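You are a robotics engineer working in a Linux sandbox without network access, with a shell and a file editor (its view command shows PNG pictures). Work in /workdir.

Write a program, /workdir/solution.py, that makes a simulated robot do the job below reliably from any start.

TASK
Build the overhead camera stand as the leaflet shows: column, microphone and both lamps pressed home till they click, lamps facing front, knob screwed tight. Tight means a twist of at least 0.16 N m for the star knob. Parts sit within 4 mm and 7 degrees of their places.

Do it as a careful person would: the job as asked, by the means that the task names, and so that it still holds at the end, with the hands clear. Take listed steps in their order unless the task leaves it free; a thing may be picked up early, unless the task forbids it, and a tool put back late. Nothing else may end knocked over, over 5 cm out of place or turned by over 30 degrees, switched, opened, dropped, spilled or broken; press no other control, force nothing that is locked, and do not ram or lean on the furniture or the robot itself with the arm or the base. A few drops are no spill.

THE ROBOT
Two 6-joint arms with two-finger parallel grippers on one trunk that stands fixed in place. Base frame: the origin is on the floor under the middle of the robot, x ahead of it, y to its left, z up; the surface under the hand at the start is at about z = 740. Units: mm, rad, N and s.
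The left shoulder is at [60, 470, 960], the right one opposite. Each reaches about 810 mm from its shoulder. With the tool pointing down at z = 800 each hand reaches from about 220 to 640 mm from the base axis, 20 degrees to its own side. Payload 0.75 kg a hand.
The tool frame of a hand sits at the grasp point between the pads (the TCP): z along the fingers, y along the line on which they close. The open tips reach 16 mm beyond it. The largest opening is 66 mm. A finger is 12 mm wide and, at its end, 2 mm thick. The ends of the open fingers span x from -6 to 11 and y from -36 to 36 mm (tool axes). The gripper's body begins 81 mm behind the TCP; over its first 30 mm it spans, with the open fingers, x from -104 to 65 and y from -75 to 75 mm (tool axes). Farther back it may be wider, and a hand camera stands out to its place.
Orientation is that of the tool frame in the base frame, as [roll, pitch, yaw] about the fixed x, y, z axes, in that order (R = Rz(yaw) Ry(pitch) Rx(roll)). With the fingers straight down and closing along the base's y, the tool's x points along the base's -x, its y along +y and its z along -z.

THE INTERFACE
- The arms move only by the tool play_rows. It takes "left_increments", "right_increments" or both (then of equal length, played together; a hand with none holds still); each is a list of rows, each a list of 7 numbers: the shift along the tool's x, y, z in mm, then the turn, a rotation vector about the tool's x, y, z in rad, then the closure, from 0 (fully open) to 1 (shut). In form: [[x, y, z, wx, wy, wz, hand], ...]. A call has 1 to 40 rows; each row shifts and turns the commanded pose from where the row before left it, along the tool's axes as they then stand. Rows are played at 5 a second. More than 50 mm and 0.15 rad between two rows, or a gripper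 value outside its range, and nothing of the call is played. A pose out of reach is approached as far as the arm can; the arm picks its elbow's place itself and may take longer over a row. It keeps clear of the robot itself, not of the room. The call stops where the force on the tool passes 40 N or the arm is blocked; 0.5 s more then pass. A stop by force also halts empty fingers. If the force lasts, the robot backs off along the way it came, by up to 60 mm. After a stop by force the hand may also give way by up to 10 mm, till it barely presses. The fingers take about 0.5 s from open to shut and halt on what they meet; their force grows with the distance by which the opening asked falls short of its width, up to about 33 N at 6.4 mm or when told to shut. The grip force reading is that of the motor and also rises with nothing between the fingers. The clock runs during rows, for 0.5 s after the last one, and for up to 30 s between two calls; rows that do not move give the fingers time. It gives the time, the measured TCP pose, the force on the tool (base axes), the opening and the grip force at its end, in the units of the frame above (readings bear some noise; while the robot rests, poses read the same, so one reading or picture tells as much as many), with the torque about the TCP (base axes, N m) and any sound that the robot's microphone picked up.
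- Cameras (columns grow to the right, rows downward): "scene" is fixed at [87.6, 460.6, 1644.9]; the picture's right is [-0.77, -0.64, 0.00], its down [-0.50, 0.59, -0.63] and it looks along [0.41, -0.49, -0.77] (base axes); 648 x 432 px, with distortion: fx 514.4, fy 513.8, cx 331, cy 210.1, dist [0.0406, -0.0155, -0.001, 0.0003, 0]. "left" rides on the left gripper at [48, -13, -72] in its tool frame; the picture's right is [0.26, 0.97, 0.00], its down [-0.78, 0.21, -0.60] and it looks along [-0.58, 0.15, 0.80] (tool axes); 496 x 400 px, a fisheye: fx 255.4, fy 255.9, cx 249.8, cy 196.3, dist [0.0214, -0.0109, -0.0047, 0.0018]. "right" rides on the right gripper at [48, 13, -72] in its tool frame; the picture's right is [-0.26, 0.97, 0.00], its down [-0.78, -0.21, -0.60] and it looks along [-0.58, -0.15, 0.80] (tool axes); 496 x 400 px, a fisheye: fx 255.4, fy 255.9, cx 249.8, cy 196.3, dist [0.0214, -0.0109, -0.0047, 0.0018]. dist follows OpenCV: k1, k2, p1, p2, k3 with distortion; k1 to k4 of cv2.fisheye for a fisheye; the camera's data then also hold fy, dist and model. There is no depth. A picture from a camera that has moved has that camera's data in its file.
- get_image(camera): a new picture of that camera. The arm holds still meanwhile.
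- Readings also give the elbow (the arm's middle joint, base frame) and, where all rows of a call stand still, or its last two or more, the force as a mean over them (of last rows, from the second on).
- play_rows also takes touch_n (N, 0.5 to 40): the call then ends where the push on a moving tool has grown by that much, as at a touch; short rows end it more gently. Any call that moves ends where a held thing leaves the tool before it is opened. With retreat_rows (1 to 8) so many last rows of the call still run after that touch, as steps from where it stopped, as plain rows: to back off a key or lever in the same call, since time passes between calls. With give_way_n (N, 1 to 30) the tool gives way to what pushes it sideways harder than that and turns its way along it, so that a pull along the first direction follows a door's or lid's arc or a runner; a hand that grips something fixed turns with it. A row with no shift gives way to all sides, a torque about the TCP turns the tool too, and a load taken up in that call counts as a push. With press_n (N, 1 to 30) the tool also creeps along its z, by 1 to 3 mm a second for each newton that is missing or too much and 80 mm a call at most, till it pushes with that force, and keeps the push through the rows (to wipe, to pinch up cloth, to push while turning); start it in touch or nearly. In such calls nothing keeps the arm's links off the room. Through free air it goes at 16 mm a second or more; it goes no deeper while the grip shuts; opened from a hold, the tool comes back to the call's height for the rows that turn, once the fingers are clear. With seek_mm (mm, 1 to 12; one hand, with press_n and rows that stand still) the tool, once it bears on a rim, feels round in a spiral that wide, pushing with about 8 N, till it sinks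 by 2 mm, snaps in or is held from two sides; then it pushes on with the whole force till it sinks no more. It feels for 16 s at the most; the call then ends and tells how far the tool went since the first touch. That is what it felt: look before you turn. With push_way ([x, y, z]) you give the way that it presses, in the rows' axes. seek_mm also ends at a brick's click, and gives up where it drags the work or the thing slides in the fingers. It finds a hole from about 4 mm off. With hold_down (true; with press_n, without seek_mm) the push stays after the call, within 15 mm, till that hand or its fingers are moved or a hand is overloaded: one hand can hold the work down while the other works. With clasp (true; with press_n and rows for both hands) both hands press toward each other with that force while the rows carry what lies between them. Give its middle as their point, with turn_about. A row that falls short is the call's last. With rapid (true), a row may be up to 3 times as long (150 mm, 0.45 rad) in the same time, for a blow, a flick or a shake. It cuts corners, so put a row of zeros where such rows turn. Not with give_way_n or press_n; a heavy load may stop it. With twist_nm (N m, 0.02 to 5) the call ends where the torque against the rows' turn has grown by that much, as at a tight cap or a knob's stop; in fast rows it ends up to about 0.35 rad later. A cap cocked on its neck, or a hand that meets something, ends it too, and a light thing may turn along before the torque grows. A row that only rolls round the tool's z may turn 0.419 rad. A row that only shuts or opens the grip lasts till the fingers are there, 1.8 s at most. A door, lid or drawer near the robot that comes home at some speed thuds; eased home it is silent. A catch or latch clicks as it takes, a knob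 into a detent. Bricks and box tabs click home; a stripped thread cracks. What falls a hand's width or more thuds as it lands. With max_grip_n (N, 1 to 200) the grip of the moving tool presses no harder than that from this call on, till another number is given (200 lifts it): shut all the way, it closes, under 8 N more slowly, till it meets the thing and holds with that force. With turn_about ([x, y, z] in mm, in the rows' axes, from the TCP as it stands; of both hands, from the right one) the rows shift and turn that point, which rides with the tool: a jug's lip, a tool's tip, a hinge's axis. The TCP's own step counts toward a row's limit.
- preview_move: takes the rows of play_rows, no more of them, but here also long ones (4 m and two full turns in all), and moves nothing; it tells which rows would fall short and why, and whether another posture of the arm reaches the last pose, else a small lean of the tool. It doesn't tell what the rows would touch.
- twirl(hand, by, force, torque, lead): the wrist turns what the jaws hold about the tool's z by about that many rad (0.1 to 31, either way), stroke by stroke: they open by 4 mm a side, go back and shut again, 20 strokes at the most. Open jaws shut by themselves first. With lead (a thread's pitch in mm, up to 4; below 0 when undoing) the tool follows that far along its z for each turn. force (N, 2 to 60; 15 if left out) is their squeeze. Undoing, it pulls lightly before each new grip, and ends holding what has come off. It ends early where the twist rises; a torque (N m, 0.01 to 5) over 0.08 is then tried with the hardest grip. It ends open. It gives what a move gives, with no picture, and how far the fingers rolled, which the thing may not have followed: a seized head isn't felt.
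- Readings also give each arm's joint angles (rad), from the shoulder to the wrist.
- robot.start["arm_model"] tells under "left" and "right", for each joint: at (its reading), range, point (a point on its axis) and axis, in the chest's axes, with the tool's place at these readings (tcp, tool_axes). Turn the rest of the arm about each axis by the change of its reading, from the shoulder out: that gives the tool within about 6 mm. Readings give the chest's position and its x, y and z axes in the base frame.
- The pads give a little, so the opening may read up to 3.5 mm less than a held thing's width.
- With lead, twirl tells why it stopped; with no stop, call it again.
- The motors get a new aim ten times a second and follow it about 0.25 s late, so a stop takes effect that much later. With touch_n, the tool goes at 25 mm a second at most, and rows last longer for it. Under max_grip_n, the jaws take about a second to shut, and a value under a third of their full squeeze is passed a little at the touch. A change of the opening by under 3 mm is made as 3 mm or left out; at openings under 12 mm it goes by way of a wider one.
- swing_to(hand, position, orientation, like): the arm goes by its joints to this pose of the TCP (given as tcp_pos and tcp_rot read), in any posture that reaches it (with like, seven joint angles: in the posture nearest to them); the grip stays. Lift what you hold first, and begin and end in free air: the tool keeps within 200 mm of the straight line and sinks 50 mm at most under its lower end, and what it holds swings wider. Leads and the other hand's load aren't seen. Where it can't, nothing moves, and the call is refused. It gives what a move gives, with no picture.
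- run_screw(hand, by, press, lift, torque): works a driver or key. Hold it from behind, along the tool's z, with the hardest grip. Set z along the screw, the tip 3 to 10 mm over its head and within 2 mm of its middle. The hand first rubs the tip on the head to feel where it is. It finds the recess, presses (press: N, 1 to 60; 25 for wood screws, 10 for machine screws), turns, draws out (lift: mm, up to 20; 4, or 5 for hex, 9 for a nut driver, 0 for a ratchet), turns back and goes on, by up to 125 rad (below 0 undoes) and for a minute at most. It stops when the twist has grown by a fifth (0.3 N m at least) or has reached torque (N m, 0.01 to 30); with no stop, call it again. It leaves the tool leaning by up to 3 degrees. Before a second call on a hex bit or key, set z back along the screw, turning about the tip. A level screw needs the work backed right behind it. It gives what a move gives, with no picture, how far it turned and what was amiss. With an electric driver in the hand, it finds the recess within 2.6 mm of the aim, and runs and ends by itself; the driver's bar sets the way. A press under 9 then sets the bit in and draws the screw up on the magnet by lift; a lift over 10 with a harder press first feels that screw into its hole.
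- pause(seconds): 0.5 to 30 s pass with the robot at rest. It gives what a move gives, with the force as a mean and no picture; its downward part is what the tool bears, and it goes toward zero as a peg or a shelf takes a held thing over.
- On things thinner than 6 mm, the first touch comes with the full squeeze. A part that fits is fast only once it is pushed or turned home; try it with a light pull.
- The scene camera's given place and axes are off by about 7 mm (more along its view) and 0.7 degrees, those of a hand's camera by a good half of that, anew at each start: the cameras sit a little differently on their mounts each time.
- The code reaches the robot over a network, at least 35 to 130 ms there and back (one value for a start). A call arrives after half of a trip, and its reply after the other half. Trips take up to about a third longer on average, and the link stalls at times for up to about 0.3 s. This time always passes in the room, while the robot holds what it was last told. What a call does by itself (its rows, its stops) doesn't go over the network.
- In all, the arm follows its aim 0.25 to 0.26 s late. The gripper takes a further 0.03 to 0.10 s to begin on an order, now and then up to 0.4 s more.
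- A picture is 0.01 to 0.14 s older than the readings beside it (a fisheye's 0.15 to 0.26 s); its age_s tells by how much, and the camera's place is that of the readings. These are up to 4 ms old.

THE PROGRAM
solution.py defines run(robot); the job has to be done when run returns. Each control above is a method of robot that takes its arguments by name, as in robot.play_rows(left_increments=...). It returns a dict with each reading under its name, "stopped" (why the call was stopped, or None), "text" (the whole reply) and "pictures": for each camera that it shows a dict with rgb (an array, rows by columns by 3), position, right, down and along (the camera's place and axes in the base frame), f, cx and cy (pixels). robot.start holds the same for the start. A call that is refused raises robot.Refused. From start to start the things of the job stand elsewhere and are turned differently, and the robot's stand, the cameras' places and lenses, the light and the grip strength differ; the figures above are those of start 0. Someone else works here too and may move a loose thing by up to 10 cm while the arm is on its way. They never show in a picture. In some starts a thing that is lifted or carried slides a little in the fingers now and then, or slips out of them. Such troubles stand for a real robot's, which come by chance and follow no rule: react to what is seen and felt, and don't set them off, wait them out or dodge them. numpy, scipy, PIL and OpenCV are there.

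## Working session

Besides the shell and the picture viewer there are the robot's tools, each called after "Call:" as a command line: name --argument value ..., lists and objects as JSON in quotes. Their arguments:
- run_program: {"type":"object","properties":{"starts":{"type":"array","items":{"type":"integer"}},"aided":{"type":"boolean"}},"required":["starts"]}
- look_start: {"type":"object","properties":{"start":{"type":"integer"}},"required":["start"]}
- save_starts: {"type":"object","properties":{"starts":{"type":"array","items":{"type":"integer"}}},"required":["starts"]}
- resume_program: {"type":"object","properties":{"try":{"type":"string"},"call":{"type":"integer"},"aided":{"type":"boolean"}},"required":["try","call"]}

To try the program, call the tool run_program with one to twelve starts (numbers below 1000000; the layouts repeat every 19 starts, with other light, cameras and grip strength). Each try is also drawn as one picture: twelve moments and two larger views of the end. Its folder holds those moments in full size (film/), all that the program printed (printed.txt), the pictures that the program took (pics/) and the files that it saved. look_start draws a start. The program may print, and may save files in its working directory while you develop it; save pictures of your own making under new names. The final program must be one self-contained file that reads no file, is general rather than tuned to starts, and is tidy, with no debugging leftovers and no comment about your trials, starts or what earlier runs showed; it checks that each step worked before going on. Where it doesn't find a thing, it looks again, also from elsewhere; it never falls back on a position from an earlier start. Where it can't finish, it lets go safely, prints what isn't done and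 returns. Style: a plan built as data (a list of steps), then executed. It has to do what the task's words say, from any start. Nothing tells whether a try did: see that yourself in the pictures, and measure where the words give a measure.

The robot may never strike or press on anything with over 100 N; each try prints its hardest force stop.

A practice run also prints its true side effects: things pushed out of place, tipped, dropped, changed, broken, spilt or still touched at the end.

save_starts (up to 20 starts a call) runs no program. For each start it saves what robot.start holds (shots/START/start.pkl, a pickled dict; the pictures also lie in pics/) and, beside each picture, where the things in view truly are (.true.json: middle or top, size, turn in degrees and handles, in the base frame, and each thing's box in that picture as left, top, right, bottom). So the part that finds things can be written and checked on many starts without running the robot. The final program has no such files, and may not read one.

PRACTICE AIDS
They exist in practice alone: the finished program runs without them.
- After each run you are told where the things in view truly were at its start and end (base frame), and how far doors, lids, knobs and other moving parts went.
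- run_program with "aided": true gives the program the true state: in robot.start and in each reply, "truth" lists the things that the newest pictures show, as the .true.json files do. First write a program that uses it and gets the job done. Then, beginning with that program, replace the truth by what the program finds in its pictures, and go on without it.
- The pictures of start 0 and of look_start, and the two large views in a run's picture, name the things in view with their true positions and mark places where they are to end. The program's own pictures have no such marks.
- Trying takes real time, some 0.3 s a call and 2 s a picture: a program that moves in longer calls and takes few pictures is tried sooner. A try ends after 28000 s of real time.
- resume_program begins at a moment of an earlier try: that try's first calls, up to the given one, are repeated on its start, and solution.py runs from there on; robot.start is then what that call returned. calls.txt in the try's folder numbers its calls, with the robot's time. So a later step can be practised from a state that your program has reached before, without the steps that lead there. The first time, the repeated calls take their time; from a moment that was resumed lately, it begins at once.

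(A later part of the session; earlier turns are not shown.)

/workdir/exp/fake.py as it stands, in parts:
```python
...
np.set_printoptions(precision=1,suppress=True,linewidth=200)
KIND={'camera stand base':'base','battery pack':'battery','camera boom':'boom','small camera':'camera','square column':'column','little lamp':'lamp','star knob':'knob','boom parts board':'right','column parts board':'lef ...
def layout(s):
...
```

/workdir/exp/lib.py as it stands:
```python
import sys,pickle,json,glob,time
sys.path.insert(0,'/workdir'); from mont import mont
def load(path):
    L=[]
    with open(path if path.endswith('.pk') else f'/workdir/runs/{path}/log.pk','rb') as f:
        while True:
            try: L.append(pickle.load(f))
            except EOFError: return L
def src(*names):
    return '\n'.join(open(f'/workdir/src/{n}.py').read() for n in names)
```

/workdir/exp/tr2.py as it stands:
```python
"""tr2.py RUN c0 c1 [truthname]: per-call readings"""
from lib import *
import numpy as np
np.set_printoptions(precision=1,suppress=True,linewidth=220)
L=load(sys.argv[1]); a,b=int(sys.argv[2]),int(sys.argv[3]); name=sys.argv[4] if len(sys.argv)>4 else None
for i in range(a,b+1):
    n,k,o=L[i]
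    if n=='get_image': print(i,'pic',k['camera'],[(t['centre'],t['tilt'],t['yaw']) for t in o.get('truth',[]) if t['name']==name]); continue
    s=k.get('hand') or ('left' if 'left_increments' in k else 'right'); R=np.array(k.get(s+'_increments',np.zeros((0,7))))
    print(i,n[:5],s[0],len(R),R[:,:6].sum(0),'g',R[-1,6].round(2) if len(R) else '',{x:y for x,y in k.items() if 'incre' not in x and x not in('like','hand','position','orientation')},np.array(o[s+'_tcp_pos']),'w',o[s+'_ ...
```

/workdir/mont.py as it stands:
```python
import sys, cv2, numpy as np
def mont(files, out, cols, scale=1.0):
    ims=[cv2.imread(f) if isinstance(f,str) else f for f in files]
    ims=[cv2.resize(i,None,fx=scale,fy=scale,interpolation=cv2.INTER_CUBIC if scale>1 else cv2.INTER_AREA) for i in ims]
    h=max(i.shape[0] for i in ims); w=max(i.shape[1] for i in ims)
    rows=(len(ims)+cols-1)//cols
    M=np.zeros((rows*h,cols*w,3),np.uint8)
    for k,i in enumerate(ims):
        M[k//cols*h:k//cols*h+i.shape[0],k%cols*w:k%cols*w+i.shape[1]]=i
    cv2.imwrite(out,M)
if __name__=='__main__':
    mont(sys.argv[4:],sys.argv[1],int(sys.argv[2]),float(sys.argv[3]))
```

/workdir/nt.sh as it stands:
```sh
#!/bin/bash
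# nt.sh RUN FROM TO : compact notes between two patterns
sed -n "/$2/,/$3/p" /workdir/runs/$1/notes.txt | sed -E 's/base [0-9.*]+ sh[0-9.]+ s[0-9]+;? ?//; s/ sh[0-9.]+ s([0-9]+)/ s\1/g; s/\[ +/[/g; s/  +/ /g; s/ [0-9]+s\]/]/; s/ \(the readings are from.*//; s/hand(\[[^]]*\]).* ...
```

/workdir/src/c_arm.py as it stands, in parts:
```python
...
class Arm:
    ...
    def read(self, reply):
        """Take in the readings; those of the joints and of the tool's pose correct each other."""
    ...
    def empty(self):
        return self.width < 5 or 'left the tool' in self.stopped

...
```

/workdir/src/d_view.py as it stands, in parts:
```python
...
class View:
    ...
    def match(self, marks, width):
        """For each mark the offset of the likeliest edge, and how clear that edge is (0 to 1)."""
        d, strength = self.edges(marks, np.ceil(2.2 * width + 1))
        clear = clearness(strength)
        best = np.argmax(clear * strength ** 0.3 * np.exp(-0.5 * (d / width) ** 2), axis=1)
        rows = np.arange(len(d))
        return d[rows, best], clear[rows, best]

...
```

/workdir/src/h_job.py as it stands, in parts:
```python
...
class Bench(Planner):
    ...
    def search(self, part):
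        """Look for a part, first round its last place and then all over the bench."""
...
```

```bash
cd /workdir/exp; python3 tr2.py 015_start20 390 403 'star knob' | cut -c1-230; python3 tr2.py 015_start20 461 466 'star knob' | cut -c1-230; cat > tw.py <<'EOF'
from lib import *
import numpy as np
np.set_printoptions(precision=1,suppress=True,linewidth=220)
for r in sorted(glob.glob('/workdir/runs/'+sys.argv[1]+'*')):
    L=load(r+'/log.pk')
    for i,(n,k,o) in enumerate(L):
        if n=='twirl':
            s=k['hand']; p=L[i-1][2]
            kn=lambda o:[(t['centre'][2],t['yaw']) for t in o.get('truth',[]) if t['name']=='star knob']
            print(r[-11:],i,s[0],np.array(p[s+'_tcp_pos']),np.array(o[s+'_tcp_pos'])-p[s+'_tcp_pos'],'q6',p[s+'_joint angles'][6],o[s+'_joint angles'][6],'w',o[s+'_grip_width'],'F',np.array(o[s+'_wrist_force']),'t%.0f'%(o['clock']-p['clock']),o.get('fingers rolled'),o.get('strokes'),o['stopped'][:40],kn(p),kn(o))
EOF
python3 tw.py 01[45]
```

```text
390 pic right [([417.0, -47.0, 920.0], 0, -67.0)]
391 play_ r 3 [0. 0. 0. 0. 0. 0.] g 0.3 {} [417.6 -50.9 959.2] w 46.0 F [-6.1 -6.1 -2.3]   [([417.0, -47.0, 920.0], 0, -67.0)]
392 play_ r 7 [-0.5  0.2  2.5  0.  -0.   0. ] g 0.3 {} [418.1 -49.7 936.8] w 46.0 F [ 6.4  7.1 -0.1]   [([417.0, -47.0, 920.0], 0, -67.0)]
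393 twirl r 0 [0. 0. 0. 0. 0. 0.] g  {'by': 3.0, 'force': 20.0, 'torque': 0.25, 'lead': 1.25} [420.4 -50.5 894.4] w 65.7 F [-2.3 -1.9 -0.2]  the twist at the wrist rose to the torque asked fo [([417.0, -47.0, 920.0], 0, -72.0)]
394 play_ r 7 [  0.5   6.9 -59.5  -0.   -0.   -0. ] g 0.3 {} [421.4 -48.7 938.4] w 45.6 F [3.8 3.9 0. ]   [([417.0, -47.0, 920.0], 0, -72.0)]
395 play_ r 3 [0. 0. 0. 0. 0. 0.] g 0.0 {} [422.8 -48.3 939.5] w 65.7 F [5.9 6.3 0.7]   [([417.0, -47.0, 920.0], 0, -72.0)]
396 pic right [([417.0, -47.0, 920.0], 0, -72.0)]
397 swing r 0 [0. 0. 0. 0. 0. 0.] g  {} [423.  -48.5 938.7] w 65.7 F [ 0.1 -0.2 -1.3]   [([417.0, -47.0, 920.0], 0, -72.0)]
398 play_ r 23 [  3.5  -2.9 -15.5   0.    0.1  -0.8] g 0.0 {} [418.9 -50.9 965.3] w 65.7 F [-2.8 -2.3 -0.6]   [([417.0, -47.0, 920.0], 0, -72.0)]
399 pic right [([417.0, -47.0, 920.0], 0, -72.0)]
400 play_ r 3 [0. 0. 0. 0. 0. 0.] g 0.3 {} [419.  -50.7 965. ] w 45.6 F [-5.  -5.4 -1.7]   [([417.0, -47.0, 920.0], 0, -72.0)]
401 play_ r 9 [ 2.3 -0.4  7.5 -0.  -0.   0. ] g 0.3 {} [417.9 -50.7 937. ] w 45.6 F [6.5 7.2 1.5]   [([417.0, -47.0, 920.0], 0, -72.0)]
402 twirl r 0 [0. 0. 0. 0. 0. 0.] g  {'by': 3.0, 'force': 20.0, 'torque': 0.25, 'lead': 1.25} [418.9 -50.9 888.4] w 65.7 F [0.7 0.  0. ]  the twist at the wrist rose to the torque asked fo [([417.0, -47.0, 920.0], 0, -74.0)]
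403 play_ r 7 [  2.5   6.8 -59.2  -0.1  -0.   -0. ] g 0.3 {} [421.  -49.7 929.8] w 46.0 F [-1.1 -1.  -3.1]   [([417.0, -47.0, 920.0], 0, -74.0)]
461 pic right [([417.0, -47.0, 920.0], 0, -74.0)]
462 play_ r 3 [0. 0. 0. 0. 0. 0.] g 0.3 {} [416.5 -50.3 964. ] w 46.0 F [-2.3 -3.  -0.6]   [([417.0, -47.0, 920.0], 0, -74.0)]
463 play_ r 8 [ 0.9 -3.4  5.8  0.  -0.  -0. ] g 0.3 {} [418.8 -50.3 934.9] w 46.0 F [5.9 6.9 1.8]   [([417.0, -47.0, 920.0], 0, -74.0)]
464 play_ r 3 [-0.3  1.7 16.8 -0.   0.   0. ] g 0.3 {} [418.8 -50.2 937.6] w 46.0 F [-5.7 -7.  -1.1]   [([417.0, -47.0, 920.0], 0, -74.0)]
465 twirl r 0 [0. 0. 0. 0. 0. 0.] g  {'by': 3.0, 'force': 20.0, 'torque': 0.25, 'lead': 1.25} [417.8 -50.5 939. ] w 52.4 F [-3.9 -5.  -1.8]  the twist at the wrist rose to the torque asked fo [([417.0, -47.0, 920.0], 0, -76.0)]
466 play_ r 7 [ -2.4   3.2 -37.5   0.   -0.   -0. ] g 0.3 {} [418.6 -48.8 976.2] w 46.4 F [-4.5 -5.8 -2.5]   [([417.0, -47.0, 920.0], 0, -76.0)]
014_start17 349 l [374.1  38.3 933.4] [ 0.4  0.7 -1.1] q6 -0.038 -0.204 w 53.4 F [-0.4  1.7  0.1] t12 0.122 2 the twist at the wrist rose to the torqu [(920.0, 178.0)] [(920.0, 166.0)]
/014_start2 380 r [333.9 -67.8 934.7] [-0.7 -1.  -2. ] q6 -0.051 0.284 w 53.4 F [0.7 2.8 1. ] t12 0.14 2 the twist at the wrist rose to the torqu [(920.0, -88.0)] [(920.0, -111.0)]
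/014_start9 524 r [359.7 -29.6 932.9] [ 0.6 -0.4  5.5] q6 -0.04 0.119 w 65.9 F [-0.4  0.  -0.2] t18 0.122 2 the twist at the wrist rose to the torqu [(920.0, -113.0)] [(920.0, -125.0)]
015_start19 370 r [365.4 -27.9 934.9] [-0.1 -0.3 -1. ] q6 0.192 0.358 w 53.3 F [0.7 0.8 0.9] t12 0.122 2 the twist at the wrist rose to the torqu [(920.0, -44.0)] [(920.0, -55.0)]
015_start20 393 r [418.1 -49.7 936.8] [  2.3  -0.8 -42.4] q6 -0.264 0.845 w 65.7 F [-2.3 -1.9 -0.2] t40 0.0 2 the twist at the wrist rose to the torqu [(920.0, -67.0)] [(920.0, -72.0)]
015_start20 402 r [417.9 -50.7 937. ] [  1.   -0.2 -48.6] q6 0.089 1.112 w 65.7 F [0.7 0.  0. ] t41 0.0 2 the twist at the wrist rose to the torqu [(920.0, -72.0)] [(920.0, -74.0)]
015_start20 411 r [417.4 -50.5 937. ] [  1.8   0.7 -41. ] q6 0.082 0.565 w 65.7 F [2.6 3.6 1.6] t42 0.314 2 the twist at the wrist rose to the torqu [(920.0, -74.0)] [(920.0, -72.0)]
015_start20 421 r [417.7 -50.4 936.2] [  1.8  -0.7 -53.6] q6 0.089 1.059 w 66.1 F [ 0.8 -0.7  0.6] t41 0.0 2 the twist at the wrist rose to the torqu [(920.0, -72.0)] [(920.0, -73.0)]
015_start20 430 r [417.1 -50.5 936.8] [  1.8  -0.4 -47.3] q6 0.084 1.054 w 66.1 F [ 0.1 -1.  -0.6] t41 0.0 2 the twist at the wrist rose to the torqu [(920.0, -73.0)] [(920.0, -73.0)]
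015_start20 441 r [418.4 -50.5 936.1] [  3.6   0.  -55.8] q6 0.08 1.035 w 65.7 F [ 0.   1.4 -0.4] t41 0.0 2 the twist at the wrist rose to the torqu [(920.0, -73.0)] [(920.0, -74.0)]
015_start20 465 r [418.8 -50.2 937.6] [-1.  -0.3  1.4] q6 -0.279 -0.169 w 52.4 F [-3.9 -5.  -1.8] t12 0.0 2 the twist at the wrist rose to the torqu [(920.0, -74.0)] [(920.0, -76.0)]
015_start23 394 r [366.7 -60.7 937.7] [ 0.8  0.1 -0.4] q6 0.07 0.354 w 53.2 F [0.4 1.6 0.8] t13 0.122 2 the twist at the wrist rose to the torqu [(920.0, -57.0)] [(920.0, -72.0)]
015_start27 366 l [366.1  37.2 937.1] [-0.8 -0.8 -2.3] q6 -0.19 -0.316 w 52.4 F [ 1.9 -2.4  0.8] t12 0.0 2 the twist at the wrist rose to the torqu [(920.0, -68.0)] [(920.0, -78.0)]
015_start29 637 l [428.1  24.2 937.7] [-0.1 -1.7  5.3] q6 -0.007 -0.007 w 0.0 F [ 0.7  0.2 -1. ] t4 0.0 0 the jaws are shut, and hold nothing [(844.0, -37.0)] [(844.0, -37.0)]
015_start37 387 l [361.8  39.4 934.4] [ 0.7  0.3 -1.1] q6 -0.136 -0.293 w 53.6 F [-0.2 -0.2  0. ] t13 0.122 2 the twist at the wrist rose to the torqu [(920.0, -46.0)] [(920.0, -58.0)]
/015_start7 422 r [310.  -91.6 936.7] [-1.1 -0.2 -0.7] q6 -0.25 0.077 w 52.4 F [-1.2 -1.8  0.3] t12 0.122 2 the twist at the wrist rose to the torqu [(920.0, -104.0)] [(920.0, -118.0)]
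```

```bash
cd /workdir; ./nt.sh 015_start14 '== do_fit short' '== do_fit lamp bar' 200 | head -60; ./nt.sh 015_start14 '== do_fit long' 'TROUBLE there is no' 200 | head -90
```

```text
[165] == do_fit short spacer cpu 36
[168] look l short spacer 0.86*0.97 s1
[171] look l short spacer 0.93*0.99 s1
[173] took short spacer left cost 3.7 w29.6 c[0 0 15] open45.6 lean 32/32 read w28.8 [635. 187.1 756.7] t0.3 y-92.0
[174] do_fit short [-0.8 -0.7 -0.7] F [1.5 -1.4 -1.9]
[175] look l short spacer 0.87*0.99 s0 h[3.6 -0. 9.5]
[177] look l stand 0.34; short spacer 0.85*0.99 s0 miss[-0.3 -6.5 139.7] t0.2 y1.1 ERR[-2.4 -19.5 0.7] tt1/0 h[3.6 0. 9.5]; column 0.58*0.58 s1
[179] look l short spacer 0.84*0.99 s0 miss[-0.8 0.6 116.8] t0.0 y0.5 ERR[-2.9 -19.3 -0.2] tt0/0 h[3.6 0. 9.5]; column NONE
[180] run short [-2.4 0.8 -9.9] F [0.9 1.7 13.2] miss [1.2 2.6 114. ]
[181] stir short [-0.2 0.4 0.1] F [-2. 3. 10.4] miss [1.7 2.8 113.9]
[182] stir short [-2.7 -3.4 8.1] F [0.3 2. 2.2] miss [-2. 5.4 105.7]
[183] sink short [-1.8 0.6 -6.2] F [1.5 -0.2 5.4] miss [-1.1 7.5 102. ]
[184] stir short [-3.5 -2.8 5.7] F [1.1 1.6 6. ] miss [-4. 11. 96.3]
[185] sink short [-7.1 -3.3 -7.6] F [1.2 2.1 6. ] miss [-7. 18.2 73.9]
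[186] stir short [-1.3 -6.4 13.2] F [-4.4 7.7 0.7] miss [-14.1 19.4 60.6]
[187] sink short [-1.1 -0.1 -0.2] F [1.2 -1.2 1.2] miss [-14.2 20.6 30.8]
[188] sink short [-0.9 -0.5 0.9] F [-0.7 0.5 1.1] miss [-14.8 21.5 3.1]
[190] look l BELIED; short spacer 0.87*0.98 s0 h[3.6 0. 9.4]; column NONE
[195] look l stand 0.13 BELIED; column 0.51*0.80 s1
[195] choose short spacer 0.0 
[197] look l stand 0.68; column 0.81*0.93 s0
[197] choose short spacer 0.0 
[200] look r stand 0.25; column NONE
[200] choose short spacer 0.0 
[202] look r stand 0.70; column 0.83*0.92 s0
[202] SEARCH short spacer
[204] look r stand 0.69
[207] look l stand 0.74
[207] choose short spacer 0.43 [536. -45.9 738.3] t0.8 y96.2
[207] TROUBLE the short spacer has left its seat 
[207] == recover cpu 45
[207] == do_fit short spacer cpu 45
[210] look r short spacer 0.78*0.98 s1
[213] look r short spacer 0.86*0.99 s0
[215] took short spacer right cost 4.4 w29.6 c[0 0 15] open45.6 lean 24/24 read w28.8 [535.3 -46. 739.3] t0.4 y95.7
[216] do_fit short [-0.1 -0.5 -1.5] F [2. 2.2 -2.3] miss [6.7 142.8 -19.9]
[217] look r short spacer 0.89*0.99 s0 h[1.7 -0. 8.9]
[219] look r stand 0.82; short spacer 0.83*0.99 s0 miss[-0.6 -11.9 136.8] t0.6 y-0.4 ERR[-0.5 1.8 -0.3] tt179/0 h[1.8 -0. 8.8]; column 0.81*0.42 s0
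[221] look r stand 0.79; short spacer 0.84*0.99 s0 miss[0.8 -0.7 115.7] t0.2 y-0.0 ERR[-0.3 1.1 -0.3] tt180/0 h[1.8 0. 8.8]; column 0.79*0.28 s0
[222] run short [-0.4 0.7 -1.8] F [1.5 1.7 2.3] miss [0.8 0.4 105.8]
[223] sink short [-0.2 0.1 -1.6] F [1.3 2.3 2.2] miss [0.9 0.5 97.4]
[224] sink short [0.2 -0.3 -2.1] F [1.7 2.6 2.3] miss [0.5 0.3 69.5]
[225] sink short [0.3 -0.2 -2.2] F [1.3 3.1 2.4] miss [0.2 0.1 41.7]
[226] sink short [0.1 -0.1 -1.1] F [2. 1.4 2.2] miss [0. -0. 35.1]
[228] look r stand 0.87; short spacer 0.86*0.99 s1 miss[0.3 -0. 35. ] t0.3 y0.1 ERR[-0.7 1. 0. ] tt180/0 h[1.8 0.1 8.8]; column 0.83*0.47 s1
[233] look r stand 0.83; column 0.82*0.56 s0
[233] choose short spacer 0.75 at[0.2 -0.5 0.5] t0.3 y-1.0
[233] == do_fit lamp bar cpu 48
[370] == do_fit long spacer cpu 104
[373] look l long spacer 0.86*1.00 s0
[376] look l long spacer 0.83*1.00 s1
[378] took long spacer left cost 1.4 w29.6 c[0 0 26] open45.6 lean 24/24 read w28.8 [637.5 257.3 756.7] t0.2 y-91.8
[379] do_fit short [-0.2 -1.1 1.8] F [-0.7 -0.1 -2.8]
[380] look l long spacer 0.89*1.00 s0 h[3. 0. 8.7]
[382] look l stand 0.47; long spacer 0.83*1.00 s0 miss[-1.9 12.7 87.2] t0.8 y2.2 ERR[-4.7 0.6 0.2] tt0/0 h[3. 0. 8.7]; column 0.56*0.96 s4
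[384] look l stand 0.83; long spacer 0.85*1.00 s0 miss[2.6 0. 68.1] t0.4 y-1.4 ERR[-0.7 0.3 0.1] tt1/0 h[3.1 0. 8.7]; column 0.77*0.91 s1
[386] look l stand 0.83; long spacer 0.85*1.00 s0 miss[0.1 -0.6 67.5] t0.1 y-0.5 ERR[-1.1 0.6 0.5] tt0/0 h[3.1 0. 8.7]; column 0.71*0.90 s0
[387] run short [0.7 -0.3 -1.1] F [0.9 -0.9 1.7] miss [-0.3 -0.7 57.1]
[388] sink short [-0.6 0.1 -1.4] F [0.9 -1.3 1.7] miss [-0.2 -0.1 48.6]
[389] sink short [0. 0.6 0.4] F [-0.2 0.2 1.5] miss [0.3 -0.2 18.2]
[390] sink short [0.4 0.2 -2. ] F [1. -0.2 3.2] miss [0.7 -0.6 -0. ]
[392] look l stand 0.79; long spacer 0.88*1.00 s0 miss[0.5 0.1 0.1] t0.6 y0.1 ERR[-0.7 0. 0.1] tt1/0 h[3.1 -0. 8.7]; column 0.58*0.75 s1
[397] look l stand 0.78; column 0.61*0.82 s1
[397] choose long spacer 0.74 at[0. -0.2 0.2] t0.1 y-0.1
[397] == do_fit boom cpu 107
[400] look r boom 0.82*0.86 s2
[403] look r boom 0.80*0.83 s1
[405] took boom right cost 0.8 w31 c[0 0 22] open47 lean 8/8 read w30.5 [555.9 -191.8 765.4] t0.3 y-90.3
[406] do_fit short [0.5 0.4 3.7] F [-1.1 -0.5 -4. ]
[407] look r boom 0.85*0.78 s1 h[2.4 0.2 8.2]
[409] look r stand 0.15 BELIED; boom 0.82*0.92 s1 miss[-0.7 -2.2 49.1] t0.1 y-0.6 ERR[1.1 13.7 -0.5] tt0/0 h[2.5 0.2 8.2]; column NONE
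[409] SEARCH base
[412] look l stand 0.76
[414] look l stand 0.74
[414] choose base 0.0 
[416] look l stand 0.72
[416] choose base 0.0 
[418] look l stand 0.76
[418] choose base 0.0 
[420] look l stand 0.73
[420] choose base 0.0 
[422] look l stand 0.78
[422] choose base 0.0 
[424] look l stand 0.75
[424] choose base 0.0 
[426] look l stand 0.73
[426] choose base 0.0 
[428] look l stand 0.83
[428] choose base 0.0 
[430] look l stand 0.87
[430] choose base 0.0 
[432] look l stand 0.71
[432] choose base 0.0 
[434] look l stand 0.94
[434] choose base 0.0 
[436] look l stand 0.92
[436] choose base 0.0 
[438] look l stand 0.95
[438] choose base 0.0 
[440] look l 
[440] choose base 0.0 
[442] look l 
[442] choose base 0.0 
[444] look l 
[444] choose base 0.0 
[446] look l 
[446] choose base 0.0 
[446] choose base 0.0 
[446] choose base 0.0 
[448] look l 
[448] choose base 0.0 
[450] look l 
[450] choose base 0.0 
[452] look l 
[452] choose base 0.0 
[452] TROUBLE the base is not to be found 
[452] == recover cpu 130
[452] TROUBLE there is no place for the boom 
```

```bash
cd /workdir/exp; cat tr.py | head -20; python3 tr.py 015_start14 'camera stand base' | head -40; grep -h offsets ../runs/015*/notes.txt | cut -c1-200
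```

```text
"""tr.py RUN NAME [mm]: when a thing truly moved"""
import sys; sys.path.insert(0,'/workdir/exp')
from lib import *
import numpy as np,re
steps={int(m[1]):m[2] for l in open(f'/workdir/runs/{sys.argv[1]}/notes.txt') for m in [re.match(r'\[(\d+) \d+s\] == (.*) cpu',l)] if m}
last=None; thr=float(sys.argv[3]) if len(sys.argv)>3 else 2.5
for i,(n,k,o) in enumerate(load(sys.argv[1])):
    for t in o.get('truth') or []:
        if sys.argv[2] in t['name']:
            v=np.r_[t['centre'],t['yaw'],t['tilt']]
            if last is None or np.abs(v-last[1]).max()>=thr:
                print(f'{last and last[2]}-{i}',steps[max(s for s in steps if s<max(i,1))],v); last=[i,v,i]
            last[2]=i
None-0 do_find base [550. -35. 766. -95.   0.]
32-33 new base [520. -44. 766. -99.   0.]
33-34 new base [517. -43. 766. -99.   0.]
47-48 new base [441. -46. 766. -95.   0.]
48-49 new base [429. -42. 766. -92.   0.]
62-63 new base [387. -44. 766. -91.   0.]
63-64 new base [378. -41. 766. -89.   0.]
[22 46s] offsets [-27.9   1.2  -1.   54.   25.9  -6.6] [-10.5  -0.1  -1.5   5.5 -23.7 -78.2] [-8.6  1.3  9.3] [0.  1.8 0.4] leaflet [658.   39.3]
[22 44s] offsets [  7.9  -2.3  -2.8 -32.    1.3  -3.2] [ -8.9  -3.3   2.7  12.9   5.6 -86.6] [-3.1  2.3 -6.3] [-0.5  4.3  3. ] leaflet [634.8  43.4]
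[22 44s] offsets [-13.7   9.7 -14.2  25.5 -13.2   6. ] [ 24.9   4.5  -8.5 -76.   -4.2  79. ] [ 3.6  1.7 -2.8] [-0.4  2.2 -6.9] leaflet [666.2  56. ]
[22 43s] offsets [-13.1   0.1  -0.7  59.5  42.1 -37.2] [ 4.6 -7.9  9.2 13.7 -8.7  4. ] [-1.2 -1.1 -3. ] [-5.9  1.1  4.1] leaflet [604.3  -5.2]
[27 64s] offsets [-17.1  -1.3   1.6  29.2   2.1 -44.6] [-1.6 -7.4  9.7 -7.2 21.4 -4.5] [ 0.8  0.1 -9.1] [ 4.5  1.4 -4.7] leaflet [554.  94.]
[22 43s] offsets [-2.2  1.8 -4.3 19.5 38.5 -1.5] [-19.1  -8.4   9.6  59.7  13.8  26.6] [-1.7 -2.6  1.4] [-1.9 -0.1 -0.7] leaflet [649.9  59.6]
[22 45s] offsets [ -0.7   0.9  -1.7  22.5 -33.8 -51.8] [-11.2   1.9  -8.3  45.3 -47.3  44.5] [0.9 2.1 0.3] [-1.6  1.3 -4.6] leaflet [611.6 102.5]
[27 64s] offsets [-16.2   2.7  -0.4  50.2  -7.2   3.4] [-9.1  0.1 -0.3 21.4  2.8 23.7] [-0.5  0.  -1.8] [-7.7  2.   4.3] leaflet [558.  -46.2]
```

```bash
cd /workdir; python3 mont.py /tmp/m.png 2 0.9 runs/015_start14/v0177.jpg runs/015_start14/v0179.jpg runs/015_start14/v0382.jpg runs/015_start14/v0409.jpg
```

```text
(no output)
```

View /tmp/m.png

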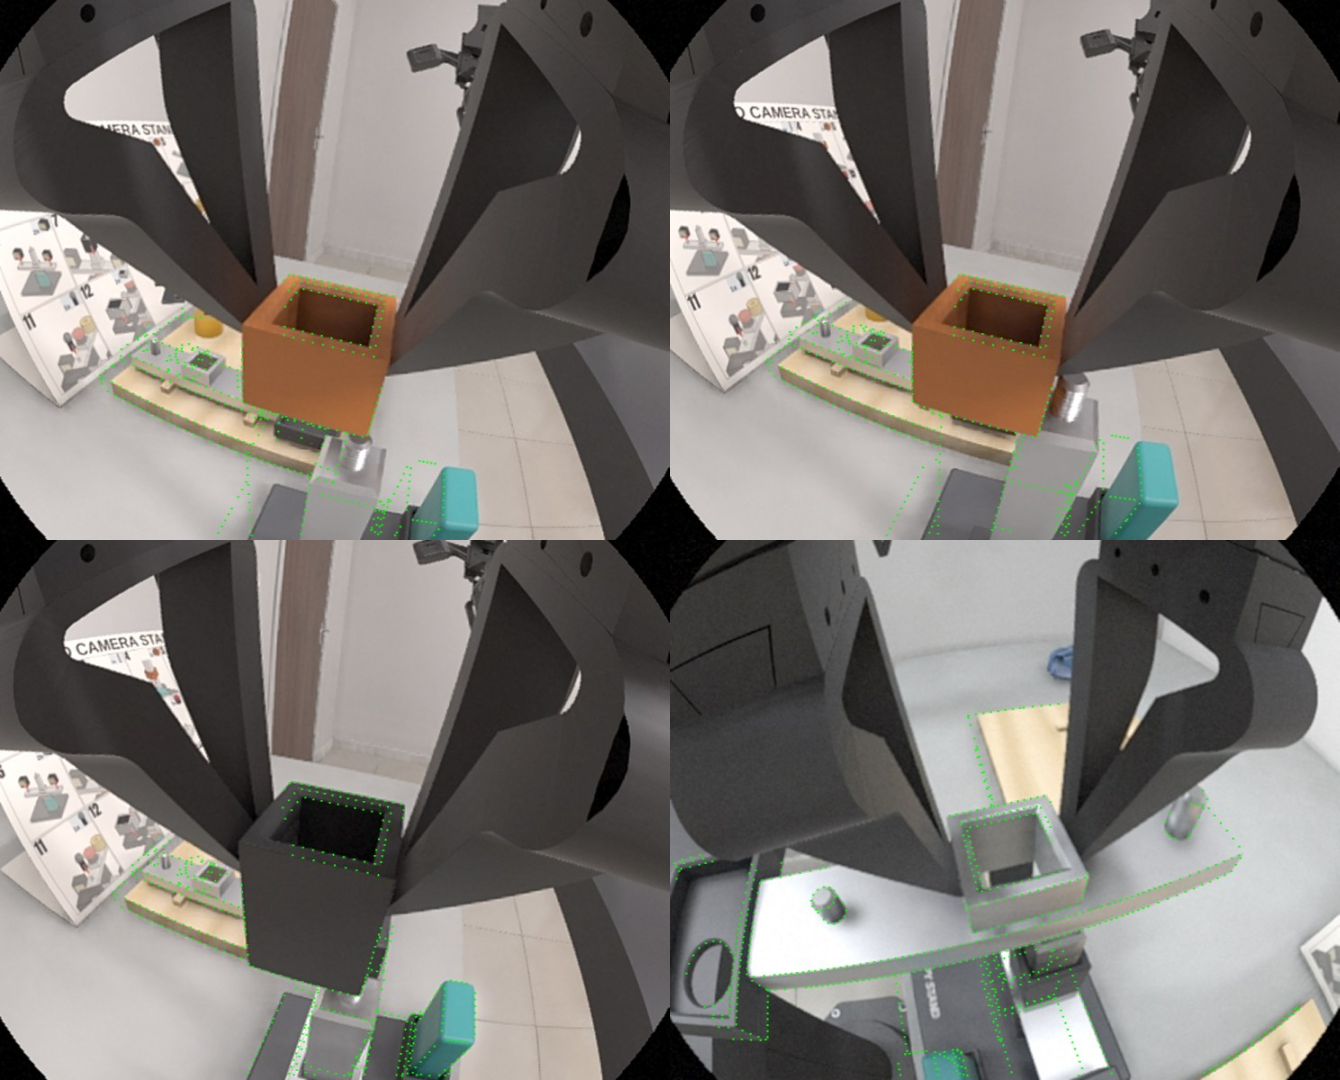

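```bash
cd /workdir/exp; cat st.py; cat replay.py | head -40; cat > offs.py <<'EOF'
from lib import *
import numpy as np
np.set_printoptions(precision=0,suppress=True,linewidth=220)
for f in sorted(glob.glob(f'/workdir/runs/{sys.argv[1]}/state*.pk')):
    s=pickle.load(open(f,'rb')); P=s['job']['P']; sd=np.sqrt(np.diag(P))
    b=[t for t in s['things'] if t['name']=='base'][0]
    print(f[-7:-3],s['job']['step'][1][:9].ljust(9),*[f"{a['offset']*1000} {(a['mount']-a['bracket'])[:3,3]}" for a in s['arms']],sd[:6]*1000,b['local'][:3,3] if b['local'] is not None else '')
EOF
python3 offs.py 015_start14
```

```text
"""current sources + a run's saved state: job,L=state(run,call); v=view(job,L,call)"""
import sys; sys.path.insert(0,'/workdir/exp')
from lib import *
exec(src('a_geom','b_shape','c_arm','d_view','e_parts','f_world','g_plan','h_job','i_job'))
np.set_printoptions(precision=1,suppress=True,linewidth=200)
_c=open('/workdir/src/x_dev.py').read(); exec(_c[_c.index('def six'):_c.index('def hook')]); exec(_c[_c.index('def load_state'):_c.index('TRUE =')])
import base64,zlib
_L={}
def state(run,call):
    global STATE
    f=max(f for f in glob.glob(f'/workdir/runs/{run}/state*.pk') if int(f[-7:-3])<=call)
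    STATE=base64.b64encode(zlib.compress(open(f,'rb').read()))
    if run not in _L:
        _L.clear(); _L[run]=load(run)
    return load_state(SimpleNamespace(Refused=Exception)),_L[run]
def view(job,L,call):
    side=L[call][1]['camera']; arm=next(a for a in job.arms if a.side==side)
    arm.read(next(o for n,k,o in L[call::-1] if n!='get_image'))
    arm.robot=SimpleNamespace(get_image=lambda **k:L[call][2],Refused=Exception)
    return job.snap(arm)
"""replay(run, n): run the program version of that run against its log up to call n; gives (module namespace, job)."""
import sys, os, gc; sys.path.insert(0,'/workdir/exp')
from lib import *
class Stop(BaseException): pass
class Fake:
    class Refused(Exception): pass
    def __init__(s,L,n): s.L,s.n,s.i,s.start=L,n,0,L[0][2]
    def __getattr__(s,name):
        if name.startswith('__'): raise AttributeError(name)
        def call(**k):
            if s.i>=s.n: raise Stop()
            s.i+=1
            assert s.L[s.i][0]==name,(s.i,name,s.L[s.i][0])
            return s.L[s.i][2]
        return call
def replay(run,n,L=None,ver=None,setup=None):
    L=L or load(run)
    code=open(f'/workdir/vers/{ver or run[:3]}.py').read().split('# ---------------------------------------------------------------- development only')[0]
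    ns={'__name__':'sol'}; exec(compile(code,'sol','exec'),ns)
    jobs=[]; old=ns['Job'].__init__
    def init(self,*a): old(self,*a); jobs.append(self)
    ns['Job'].__init__=init
    r=Fake(L,n)
    if setup: setup(ns,r)
    try: ns['run'](r)
    except Stop: pass
    return ns,jobs[0],L
0000 base      [0. 0. 0. 0. 0. 0.] [0. 0. 0.] [0. 0. 0. 0. 0. 0.] [0. 0. 0.] [35. 35. 35. 35. 35. 35.] 
0084 battery   [-24.   6.  -7.  55.  31.  -7.] [-9.  1.  9.] [ -5.   0.   2.   7. -26. -81.] [0. 2. 0.] [1. 2. 3. 2. 4. 3.] [384. -41. 740.]
0107 column    [-24.   6.  -7.  55.  31.  -7.] [-9.  1.  9.] [ -6.  -0.   3.   8. -26. -81.] [0. 2. 0.] [1. 2. 3. 2. 4. 3.] [384. -41. 740.]
0153 column    [-23.   4.  -1.  59.  19.  -7.] [-9.  1.  9.] [ -7.  -0.   0.   8. -23. -82.] [0. 2. 0.] [1. 2. 3. 2. 3. 4.] [371. -41. 740.]
0165 short spa [-23.   4.  -1.  59.  19.  -7.] [-9.  1.  9.] [ -6.   0.   1.   8. -23. -83.] [0. 2. 0.] [1. 2. 3. 2. 3. 4.] [384. -42. 740.]
0207 short spa [-22.   7.  -2.  59.  17.  -7.] [-9.  1.  9.] [ -7.   1.  -0.   8. -24. -82.] [ 0.  2. -0.] [1. 2. 3. 2. 3. 3.] [373. -42. 740.]
0233 lamp bar  [-22.   7.  -3.  59.  18.  -6.] [-9.  1.  9.] [ -3.   2.   0.   5. -22. -82.] [ 0.  2. -0.] [1. 2. 3. 2. 3. 3.] [383. -42. 740.]
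0258 left lamp [-23.   4.   2.  55.  20.  -6.] [-9.  1.  9.] [ -3.   2.  -0.   5. -22. -82.] [ 0.  2. -0.] [1. 2. 3. 2. 3. 3.] [369. -41. 740.]
0279 left lamp [-22.   2.   6.  50.  16.  -4.] [-9.  1.  9.] [ -3.   3.  -1.   5. -22. -82.] [ 0.  2. -0.] [1. 1. 2. 1. 2. 2.] [370. -41. 740.]
0288 right lam [-22.   1.   7.  51.  16.  -5.] [-9.  1.  9.] [ -3.   3.  -1.   5. -22. -82.] [ 0.  2. -0.] [1. 1. 3. 1. 2. 2.] [370. -41. 740.]
0360 right lam [-24.   2.   5.  54.  18.  -3.] [-9.  1.  9.] [ -7.   0.   1.   7. -24. -81.] [ 0.  2. -0.] [1. 2. 3. 2. 3. 3.] [384. -42. 740.]
0370 long spac [-24.   2.   5.  54.  18.  -3.] [-9.  1.  9.] [ -6.   1.   1.   8. -24. -83.] [ 0.  2. -0.] [1. 2. 3. 2. 3. 3.] [383. -42. 740.]
0397 boom      [-24.   2.   3.  55.  19.  -5.] [-9.  1.  9.] [ -7.   1.   0.   8. -24. -83.] [ 0.  2. -0.] [1. 2. 3. 2. 3. 4.] [369. -41. 740.]
0452 boom      [-23.   2.   3.  50.  18.  -4.] [-9.  1.  9.] [ -7.   1.   0.   9. -24. -82.] [ 0.  2. -0.] [2. 2. 3. 2. 3. 3.] [370. -41. 740.]
```

```bash
cd /workdir; ./nt.sh 015_start14 '== do_find' '== do_fit column' 170 | cut -c1-150; cd exp; for r in 19 20 23 7 27 29 37; do echo $r $(python3 offs.py 015_start$r | awk '{print $(NF-2) $(NF-1)}' | tr -d '[' | tail -n +2); done
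```

```text
[0] == do_find base cpu 1
[6] choose right board 0.85 [510.4 -283.1 740. ] t0.0 y85.1
[8] look r 
[10] look r 
[12] look r 
[12] choose base 0.61 [562.2 -43.6 739.9] t0.0 y-96.0
[16] choose left board 0.64 [543.9 243.7 740. ] t0.0 y-1.1
[18] look l 
[20] look l 
[22] look l stand 0.42
[22] choose boom 0.63 [557.5 -195.2 765.5] t0.6 y-90.7
[22] choose lamp bar 0.74 [556. 257.8 765.9] t0.2 y-92.2
[22] choose camera 0.73 [446.1 -333.4 758.1] t0.4 y-90.6
[22] choose column 0.48 [638.6 325. 744.3] t0.3 y-92.5
[22] choose left lamp 0.79 [478. 306.1 757.9] t0.2 y-92.6
[22] choose right lamp 0.74 [474.7 216.1 757.9] t0.4 y-92.4
[22] choose battery 0.0 
[22] choose knob 0.76 [516.9 -274. 757.7] t0.4 y-90.3
[22] choose counterweight 0.0 
[22] choose short spacer 0.58 [633.6 184.9 757.8] t0.4 y-91.6
[22] choose long spacer 0.66 [636.5 255.2 757.6] t0.5 y-92.1
[22] choose microphone 0.0 
[22] choose battery 0.79 [621.3 -443.2 738.7] t1.0 y130.0
[22] choose counterweight 0.8 [611. -287.3 756.5] t0.2 y14.0
[22] choose microphone 0.6 [508. -335.9 765.6] t85.6 y88.0
[22] offsets [-27.9 1.2 -1. 54. 25.9 -6.6] [-10.5 -0.1 -1.5 5.5 -23.7 -78.2] [-8.6 1.3 9.3] [0. 1.8 0.4] leaflet [658. 39.3]
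[22] == new base cpu 8
[25] look r stand 0.82; base 0.82*0.99 s5
[27] look r stand 0.74; base 0.74*0.98 s2
[30] look r stand 0.73; base 0.73*0.97 s1
[32] took base right cost 3.8 w31.7 c[48 -45 31] open47.7 lean 16/16 read w32.0 [557.1 -37.2 740.2] t0.2 y-95.2
[33] do_site short [-3.6 5.7 2.3] F [19.4 4.2 -4.7]
[34] do_site short [-0.8 5.5 2. ] F [9.8 -4.7 -4.9]
[35] do_site short [-1. 5.3 2. ] F [4.9 -12.3 2.9]
[40] look r stand 0.73; base 0.73*0.98 s1
[42] look r stand 0.85; base 0.85*0.98 s2
[45] look r stand 0.85; base 0.85*0.98 s0
[47] took base right cost 1.3 w39.6 c[0 20 36] open55.6 lean 32/32 read w39.8 [523.2 -44.9 740.1] t0.0 y-99.2
[48] do_site short [-3.2 6.4 5.6] F [16.9 -0.9 -0.5]
[49] do_site short [7.5 0.6 5.7] F [6. -6. -5.1]
[50] do_site short [7.9 0.2 5.6] F [0.4 -8.3 -8.6]
[55] look r stand 0.86; base 0.86*0.99 s1
[57] look r stand 0.84; base 0.84*0.97 s1
[60] look r stand 0.85; base 0.85*0.99 s1
[62] took base right cost 0.4 w39.6 c[0 20 36] open55.6 lean 16/16 read w39.8 [434.6 -42.5 740. ] t0.0 y-92.3
[63] do_site short [-5.3 4.7 0.7] F [19.3 1.1 0.2]
[64] do_site short [3.9 -0.1 0.7] F [10.9 -3.4 -4.8]
[69] look r stand 0.84; base 0.84*0.98 s1
[71] look r stand 0.82; base 0.82*0.98 s1
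[73] look r stand 0.76; base 0.76*0.99 s2
[76] look r stand 0.75; base 0.75*1.00 s1
[78] took base right cost 4.3 w39.6 c[0 20 36] open55.6 lean 8/8 read w39.8 [383.6 -41. 740. ] t0.0 y-88.8
[79] do_site short [-0.1 -0.1 -0.1] F [-3.2 9.1 4.2]
[84] look r stand 0.75; base 0.75*0.99 s1
[84] base at [383.7 -41.2 740. ] t0.1 y-88.9 [4.6]
[84] == do_fit battery cpu 25
[86] look r battery 0.84*0.92 s2
[89] look r battery 0.79*0.87 s1
[91] took battery right cost 0.5 w22 c[0 0 56] open38 lean 8/8 read w21.2 [620.6 -438.4 739.4] t0.5 y128.6
[92] do_fit short [0.6 0.5 3.5] F [-1. 0.1 -3.8]
[93] look r battery 0.75*0.89 s1 h[1.4 -0.1 9.1]
[96] look r stand 0.82; battery 0.71*0.92 s1 miss[1.1 0.9 29.1] t0.3 y0.2 ERR[-0.1 0.6 -0.4] tt1/0 h[1.7 -0.3 8.9]; base 0.82*1.00 s1
[98] look r stand 0.84; battery 0.74*0.92 s1 miss[0.2 -0.7 22.3] t0.2 y0.4 ERR[0.1 0.3 -0.3] tt1/0 h[1.8 -0.3 8.7]; base 0.84*0.98 s0
[99] run short [0.1 0.3 0.8] F [0.7 0.5 0.3] miss [0.7 -0.4 9.2]
[100] sink short [-0.2 -0.4 -0.8] F [1.5 1.1 5.9] miss [0.5 -0.2 0.1]
[102] look r stand 0.84; battery 0.74*0.95 s1 miss[0.5 -0.3 0.2] t0.1 y0.7 ERR[-0.7 0.5 -0.4] tt1/0 h[1.8 -0.1 8.4]; base 0.84*0.97 s1
[107] look r stand 0.81; base 0.81*0.94 s1
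[107] choose battery 0.74 at[1. -0.4 2. ] t1.0 y-0.5
[107] == do_fit column cpu 27
19 347.-31. 346.-31. 346.-31. 346.-31. 346.-31. 346.-32. 347.-32. 347.-32. 347.-31. 346.-31. 347.-32. 347.-32. 347.-31. 346.-31. 347.-31. 346.-31. 346.-32.
20 401.-49. 400.-50. 401.-49. 400.-50. 400.-49. 400.-49. 400.-48. 400.-49. 400.-49. 400.-49. 400.-49. 400.-51. 400.-49. 400.-49. 400.-49. 399.-49. 400.-50. 400.-50.
23 343.-57. 343.-58. 343.-57. 343.-57. 343.-57. 343.-57. 343.-57. 343.-57. 343.-57. 343.-57. 343.-57. 343.-57. 342.-57. 343.-57. 343.-57. 342.-57. 343.-58.
7 288.-91. 288.-91. 288.-91. 288.-91. 288.-91. 288.-91. 288.-91. 288.-91. 289.-91. 288.-91. 288.-91. 289.-90. 288.-91. 288.-91. 288.-91. 288.-92. 288.-92.
27 343.36. 342.36. 342.36. 343.36. 342.37. 343.37. 343.37. 343.36. 343.37. 343.37. 343.37. 343.37. 343.36. 343.37. 343.38. 342.37. 342.37.
29 406.33. 406.33. 405.33. 406.33. 405.32. 406.32. 406.32. 406.32. 405.32. 406.33. 405.32. 406.33. 406.33. 405.32. 405.32. 406.32. 406.32.
37 349.36. 349.36. 349.36. 349.36. 349.36. 349.36. 349.36. 349.35. 349.36. 349.36. 349.36. 349.36. 349.36. 349.36. 349.36. 349.36. 349.36.
```

```bash
cd /workdir/exp; cat > summ.py <<'EOF'
"""summ.py RUNPREFIX [all]: compact table per step; only odd steps unless all"""
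import re,sys,glob,numpy as np
for r in sorted(glob.glob('/workdir/runs/'+sys.argv[1]+'*')):
    T=open(r+'/notes.txt').read(); out=[]
    blocks=re.split(r'(?m)^(?=\[\d+ \d+s\] == )',T)
    for b,nb in zip(blocks[1:],blocks[2:]):
        m=re.match(r'\[(\d+) (\d+)s\] == (.*) cpu',b); n=re.match(r'\[(\d+) (\d+)s\]',nb)
        name=m[3].replace('do_','').replace('new','site'); dt=int(n[2])-int(m[2])
        if name.startswith('park'): continue
        st=[float(x) for x in re.findall(r'stand ([\d.]+)',b)]
        err=[np.abs(np.array(x.split(),float)[:2]).max() for x in re.findall(r'ERR\[([^\]]*)\]',b)]
        c=dict(took=len(re.findall(r'\] took',b)),run=len(re.findall(r' run short',b)),stir=b.count('stir short'),search=b.count('SEARCH'),stop=len(re.findall(r'stopped in row(?!.*torque grew)',b)),thud=b.count('thud'),pop=b.count('pop'),left=b.count('left the tool'),bel=b.count('BELIED'))
        ch=[float(x) for x in re.findall(r'choose \D+ ([\d.]+) at',b)]
        f=[f'{k}{v}' for k,v in c.items() if v>{'took':1+3*name.startswith('site'),'run':1,'stir':1}.get(k,0)]
        if st and min(st)<0.55: f.append(f'stand{min(st)}')
        if err and max(err)>2.0: f.append(f'err{max(err):.1f}')
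        if ch and ch[-1]<0.5 and 'column' not in name: f.append(f'conf{ch[-1]}')
        if name.startswith('press') and not re.search('snap|click',b) and dt>1: f.append('NOCLICK')
        f+=['TROUBLE:'+x[:40] for x in re.findall(r'TROUBLE (.*)',b)]
        if f or len(sys.argv)>2: out.append(f"{name}@{m[1]}({dt}s {' '.join(f)})")
    print(r.split('_')[-1],'; '.join(out)[:1500])
EOF
python3 summ.py 015; cat > moved.py <<'EOF'
"""moved.py RUNPREFIX: things that moved before their own step"""
from lib import *
import numpy as np,re
for r in sorted(glob.glob('/workdir/runs/'+sys.argv[1]+'*')):
    T=open(r+'/notes.txt').read(); L=load(r+'/log.pk'); first={}; out=[]
    took={}
    for m in re.finditer(r'\[(\d+) \d+s\] took (\D+?) (left|right) cost',T): took.setdefault(m[2].replace('left ','').replace('right ',''),[]).append(int(m[1]))
    N={'camera stand base':'base','battery pack':'battery','camera boom':'boom','small camera':'camera','square column':'column','little lamp':'lamp','star knob':'knob'}
    seen={}
    for i,(n,k,o) in enumerate(L):
        for t in o.get('truth') or []:
            nm=N.get(t['name'],t['name']); v=np.r_[t['centre'],t['yaw'],t['tilt']]
            if nm in took and nm!='lamp' and i>=took[nm][0]-2 or nm=='lamp' and i>=took.get(nm,[1e9])[0]-2: continue
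            olds=seen.setdefault(nm,[])
            if not any(np.abs(v-w)[:3].max()<4 for w in olds):
                if len(olds)>=1+(nm=='lamp'): out.append(f'{nm}@{i} {min(olds,key=lambda w:np.abs(v-w)[:3].max())}->{v}')
                olds.append(v)
    print(r.split('/')[-1],*out)
EOF
python3 moved.py 01[45]
```

```text
start14 find base@0(46s stand0.42); fit column@107(130s search2 bel3 stand0.12 err3.3); fit short spacer@165(118s stir4 search1 bel2 stand0.13 err19.5 TROUBLE:the short spacer has left its seat ); fit lamp bar@233(51s stand0.25 err2.6); fit right lamp@288(183s took3 run2 search1 bel1 stand0.15); fit long spacer@370(51s stand0.47 err4.7); fit boom@397(150s search1 bel1 stand0.15 err13.7 TROUBLE:the base is not to be found ); recover@452(0s TROUBLE:there is no place for the boom ); fit boom@452(0s TROUBLE:a hand is not free ); recover@452(0s TROUBLE:there is no place for the boom ); fit boom@452(0s TROUBLE:a hand is not free ); recover@452(0s TROUBLE:there is no place for the boom ); fit boom@452(0s TROUBLE:a hand is not free ); recover@452(0s TROUBLE:there is no place for the boom ); fit boom@452(0s TROUBLE:a hand is not free ); recover@452(0s TROUBLE:there is no place for the boom )
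start19 fit right lamp@198(75s search1); fit microphone@399(46s run2)
start20 fit right lamp@210(106s took2); tighten knob@331(476s TROUBLE:the knob does not come tight )
start23 fit right lamp@211(101s took2); press right lamp@251(19s stop1); fit microphone@422(41s conf0.49)
start27 find base@0(64s search1); fit short spacer@115(52s stand0.5); fit right lamp@197(48s run2); fit microphone@395(51s conf0.45)
start29 site base@22(146s took6 stop5); fit battery@109(41s err2.1); tighten knob@353(632s err39.1 TROUBLE:the knob does not come tight ); tighten knob@585(518s stop1 left1 err39.1 TROUBLE:the knob does not come tight ); tighten knob@785(633s err39.1 TROUBLE:the knob does not come tight ); tighten knob@1022(638s err39.1 TROUBLE:the knob does not come tight ); tighten knob@1262(636s err39.1 TROUBLE:the knob does not come tight )
start37 fit knob@305(38s conf0.43); fit microphone@415(41s conf0.46)
start7 find base@0(64s search1); fit battery@85(63s run2 stir2 err4.3); fit right lamp@239(62s run3); fit microphone@450(49s conf0.45)Traceback (most recent call last):
  File "/workdir/exp/moved.py", line 12, in <module>
    nm=N.get(t['name'],t['name']); v=np.r_[t['centre'],t['yaw'],t['tilt']]
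                                                       ~^^^^^^^
KeyError: 'yaw'
```

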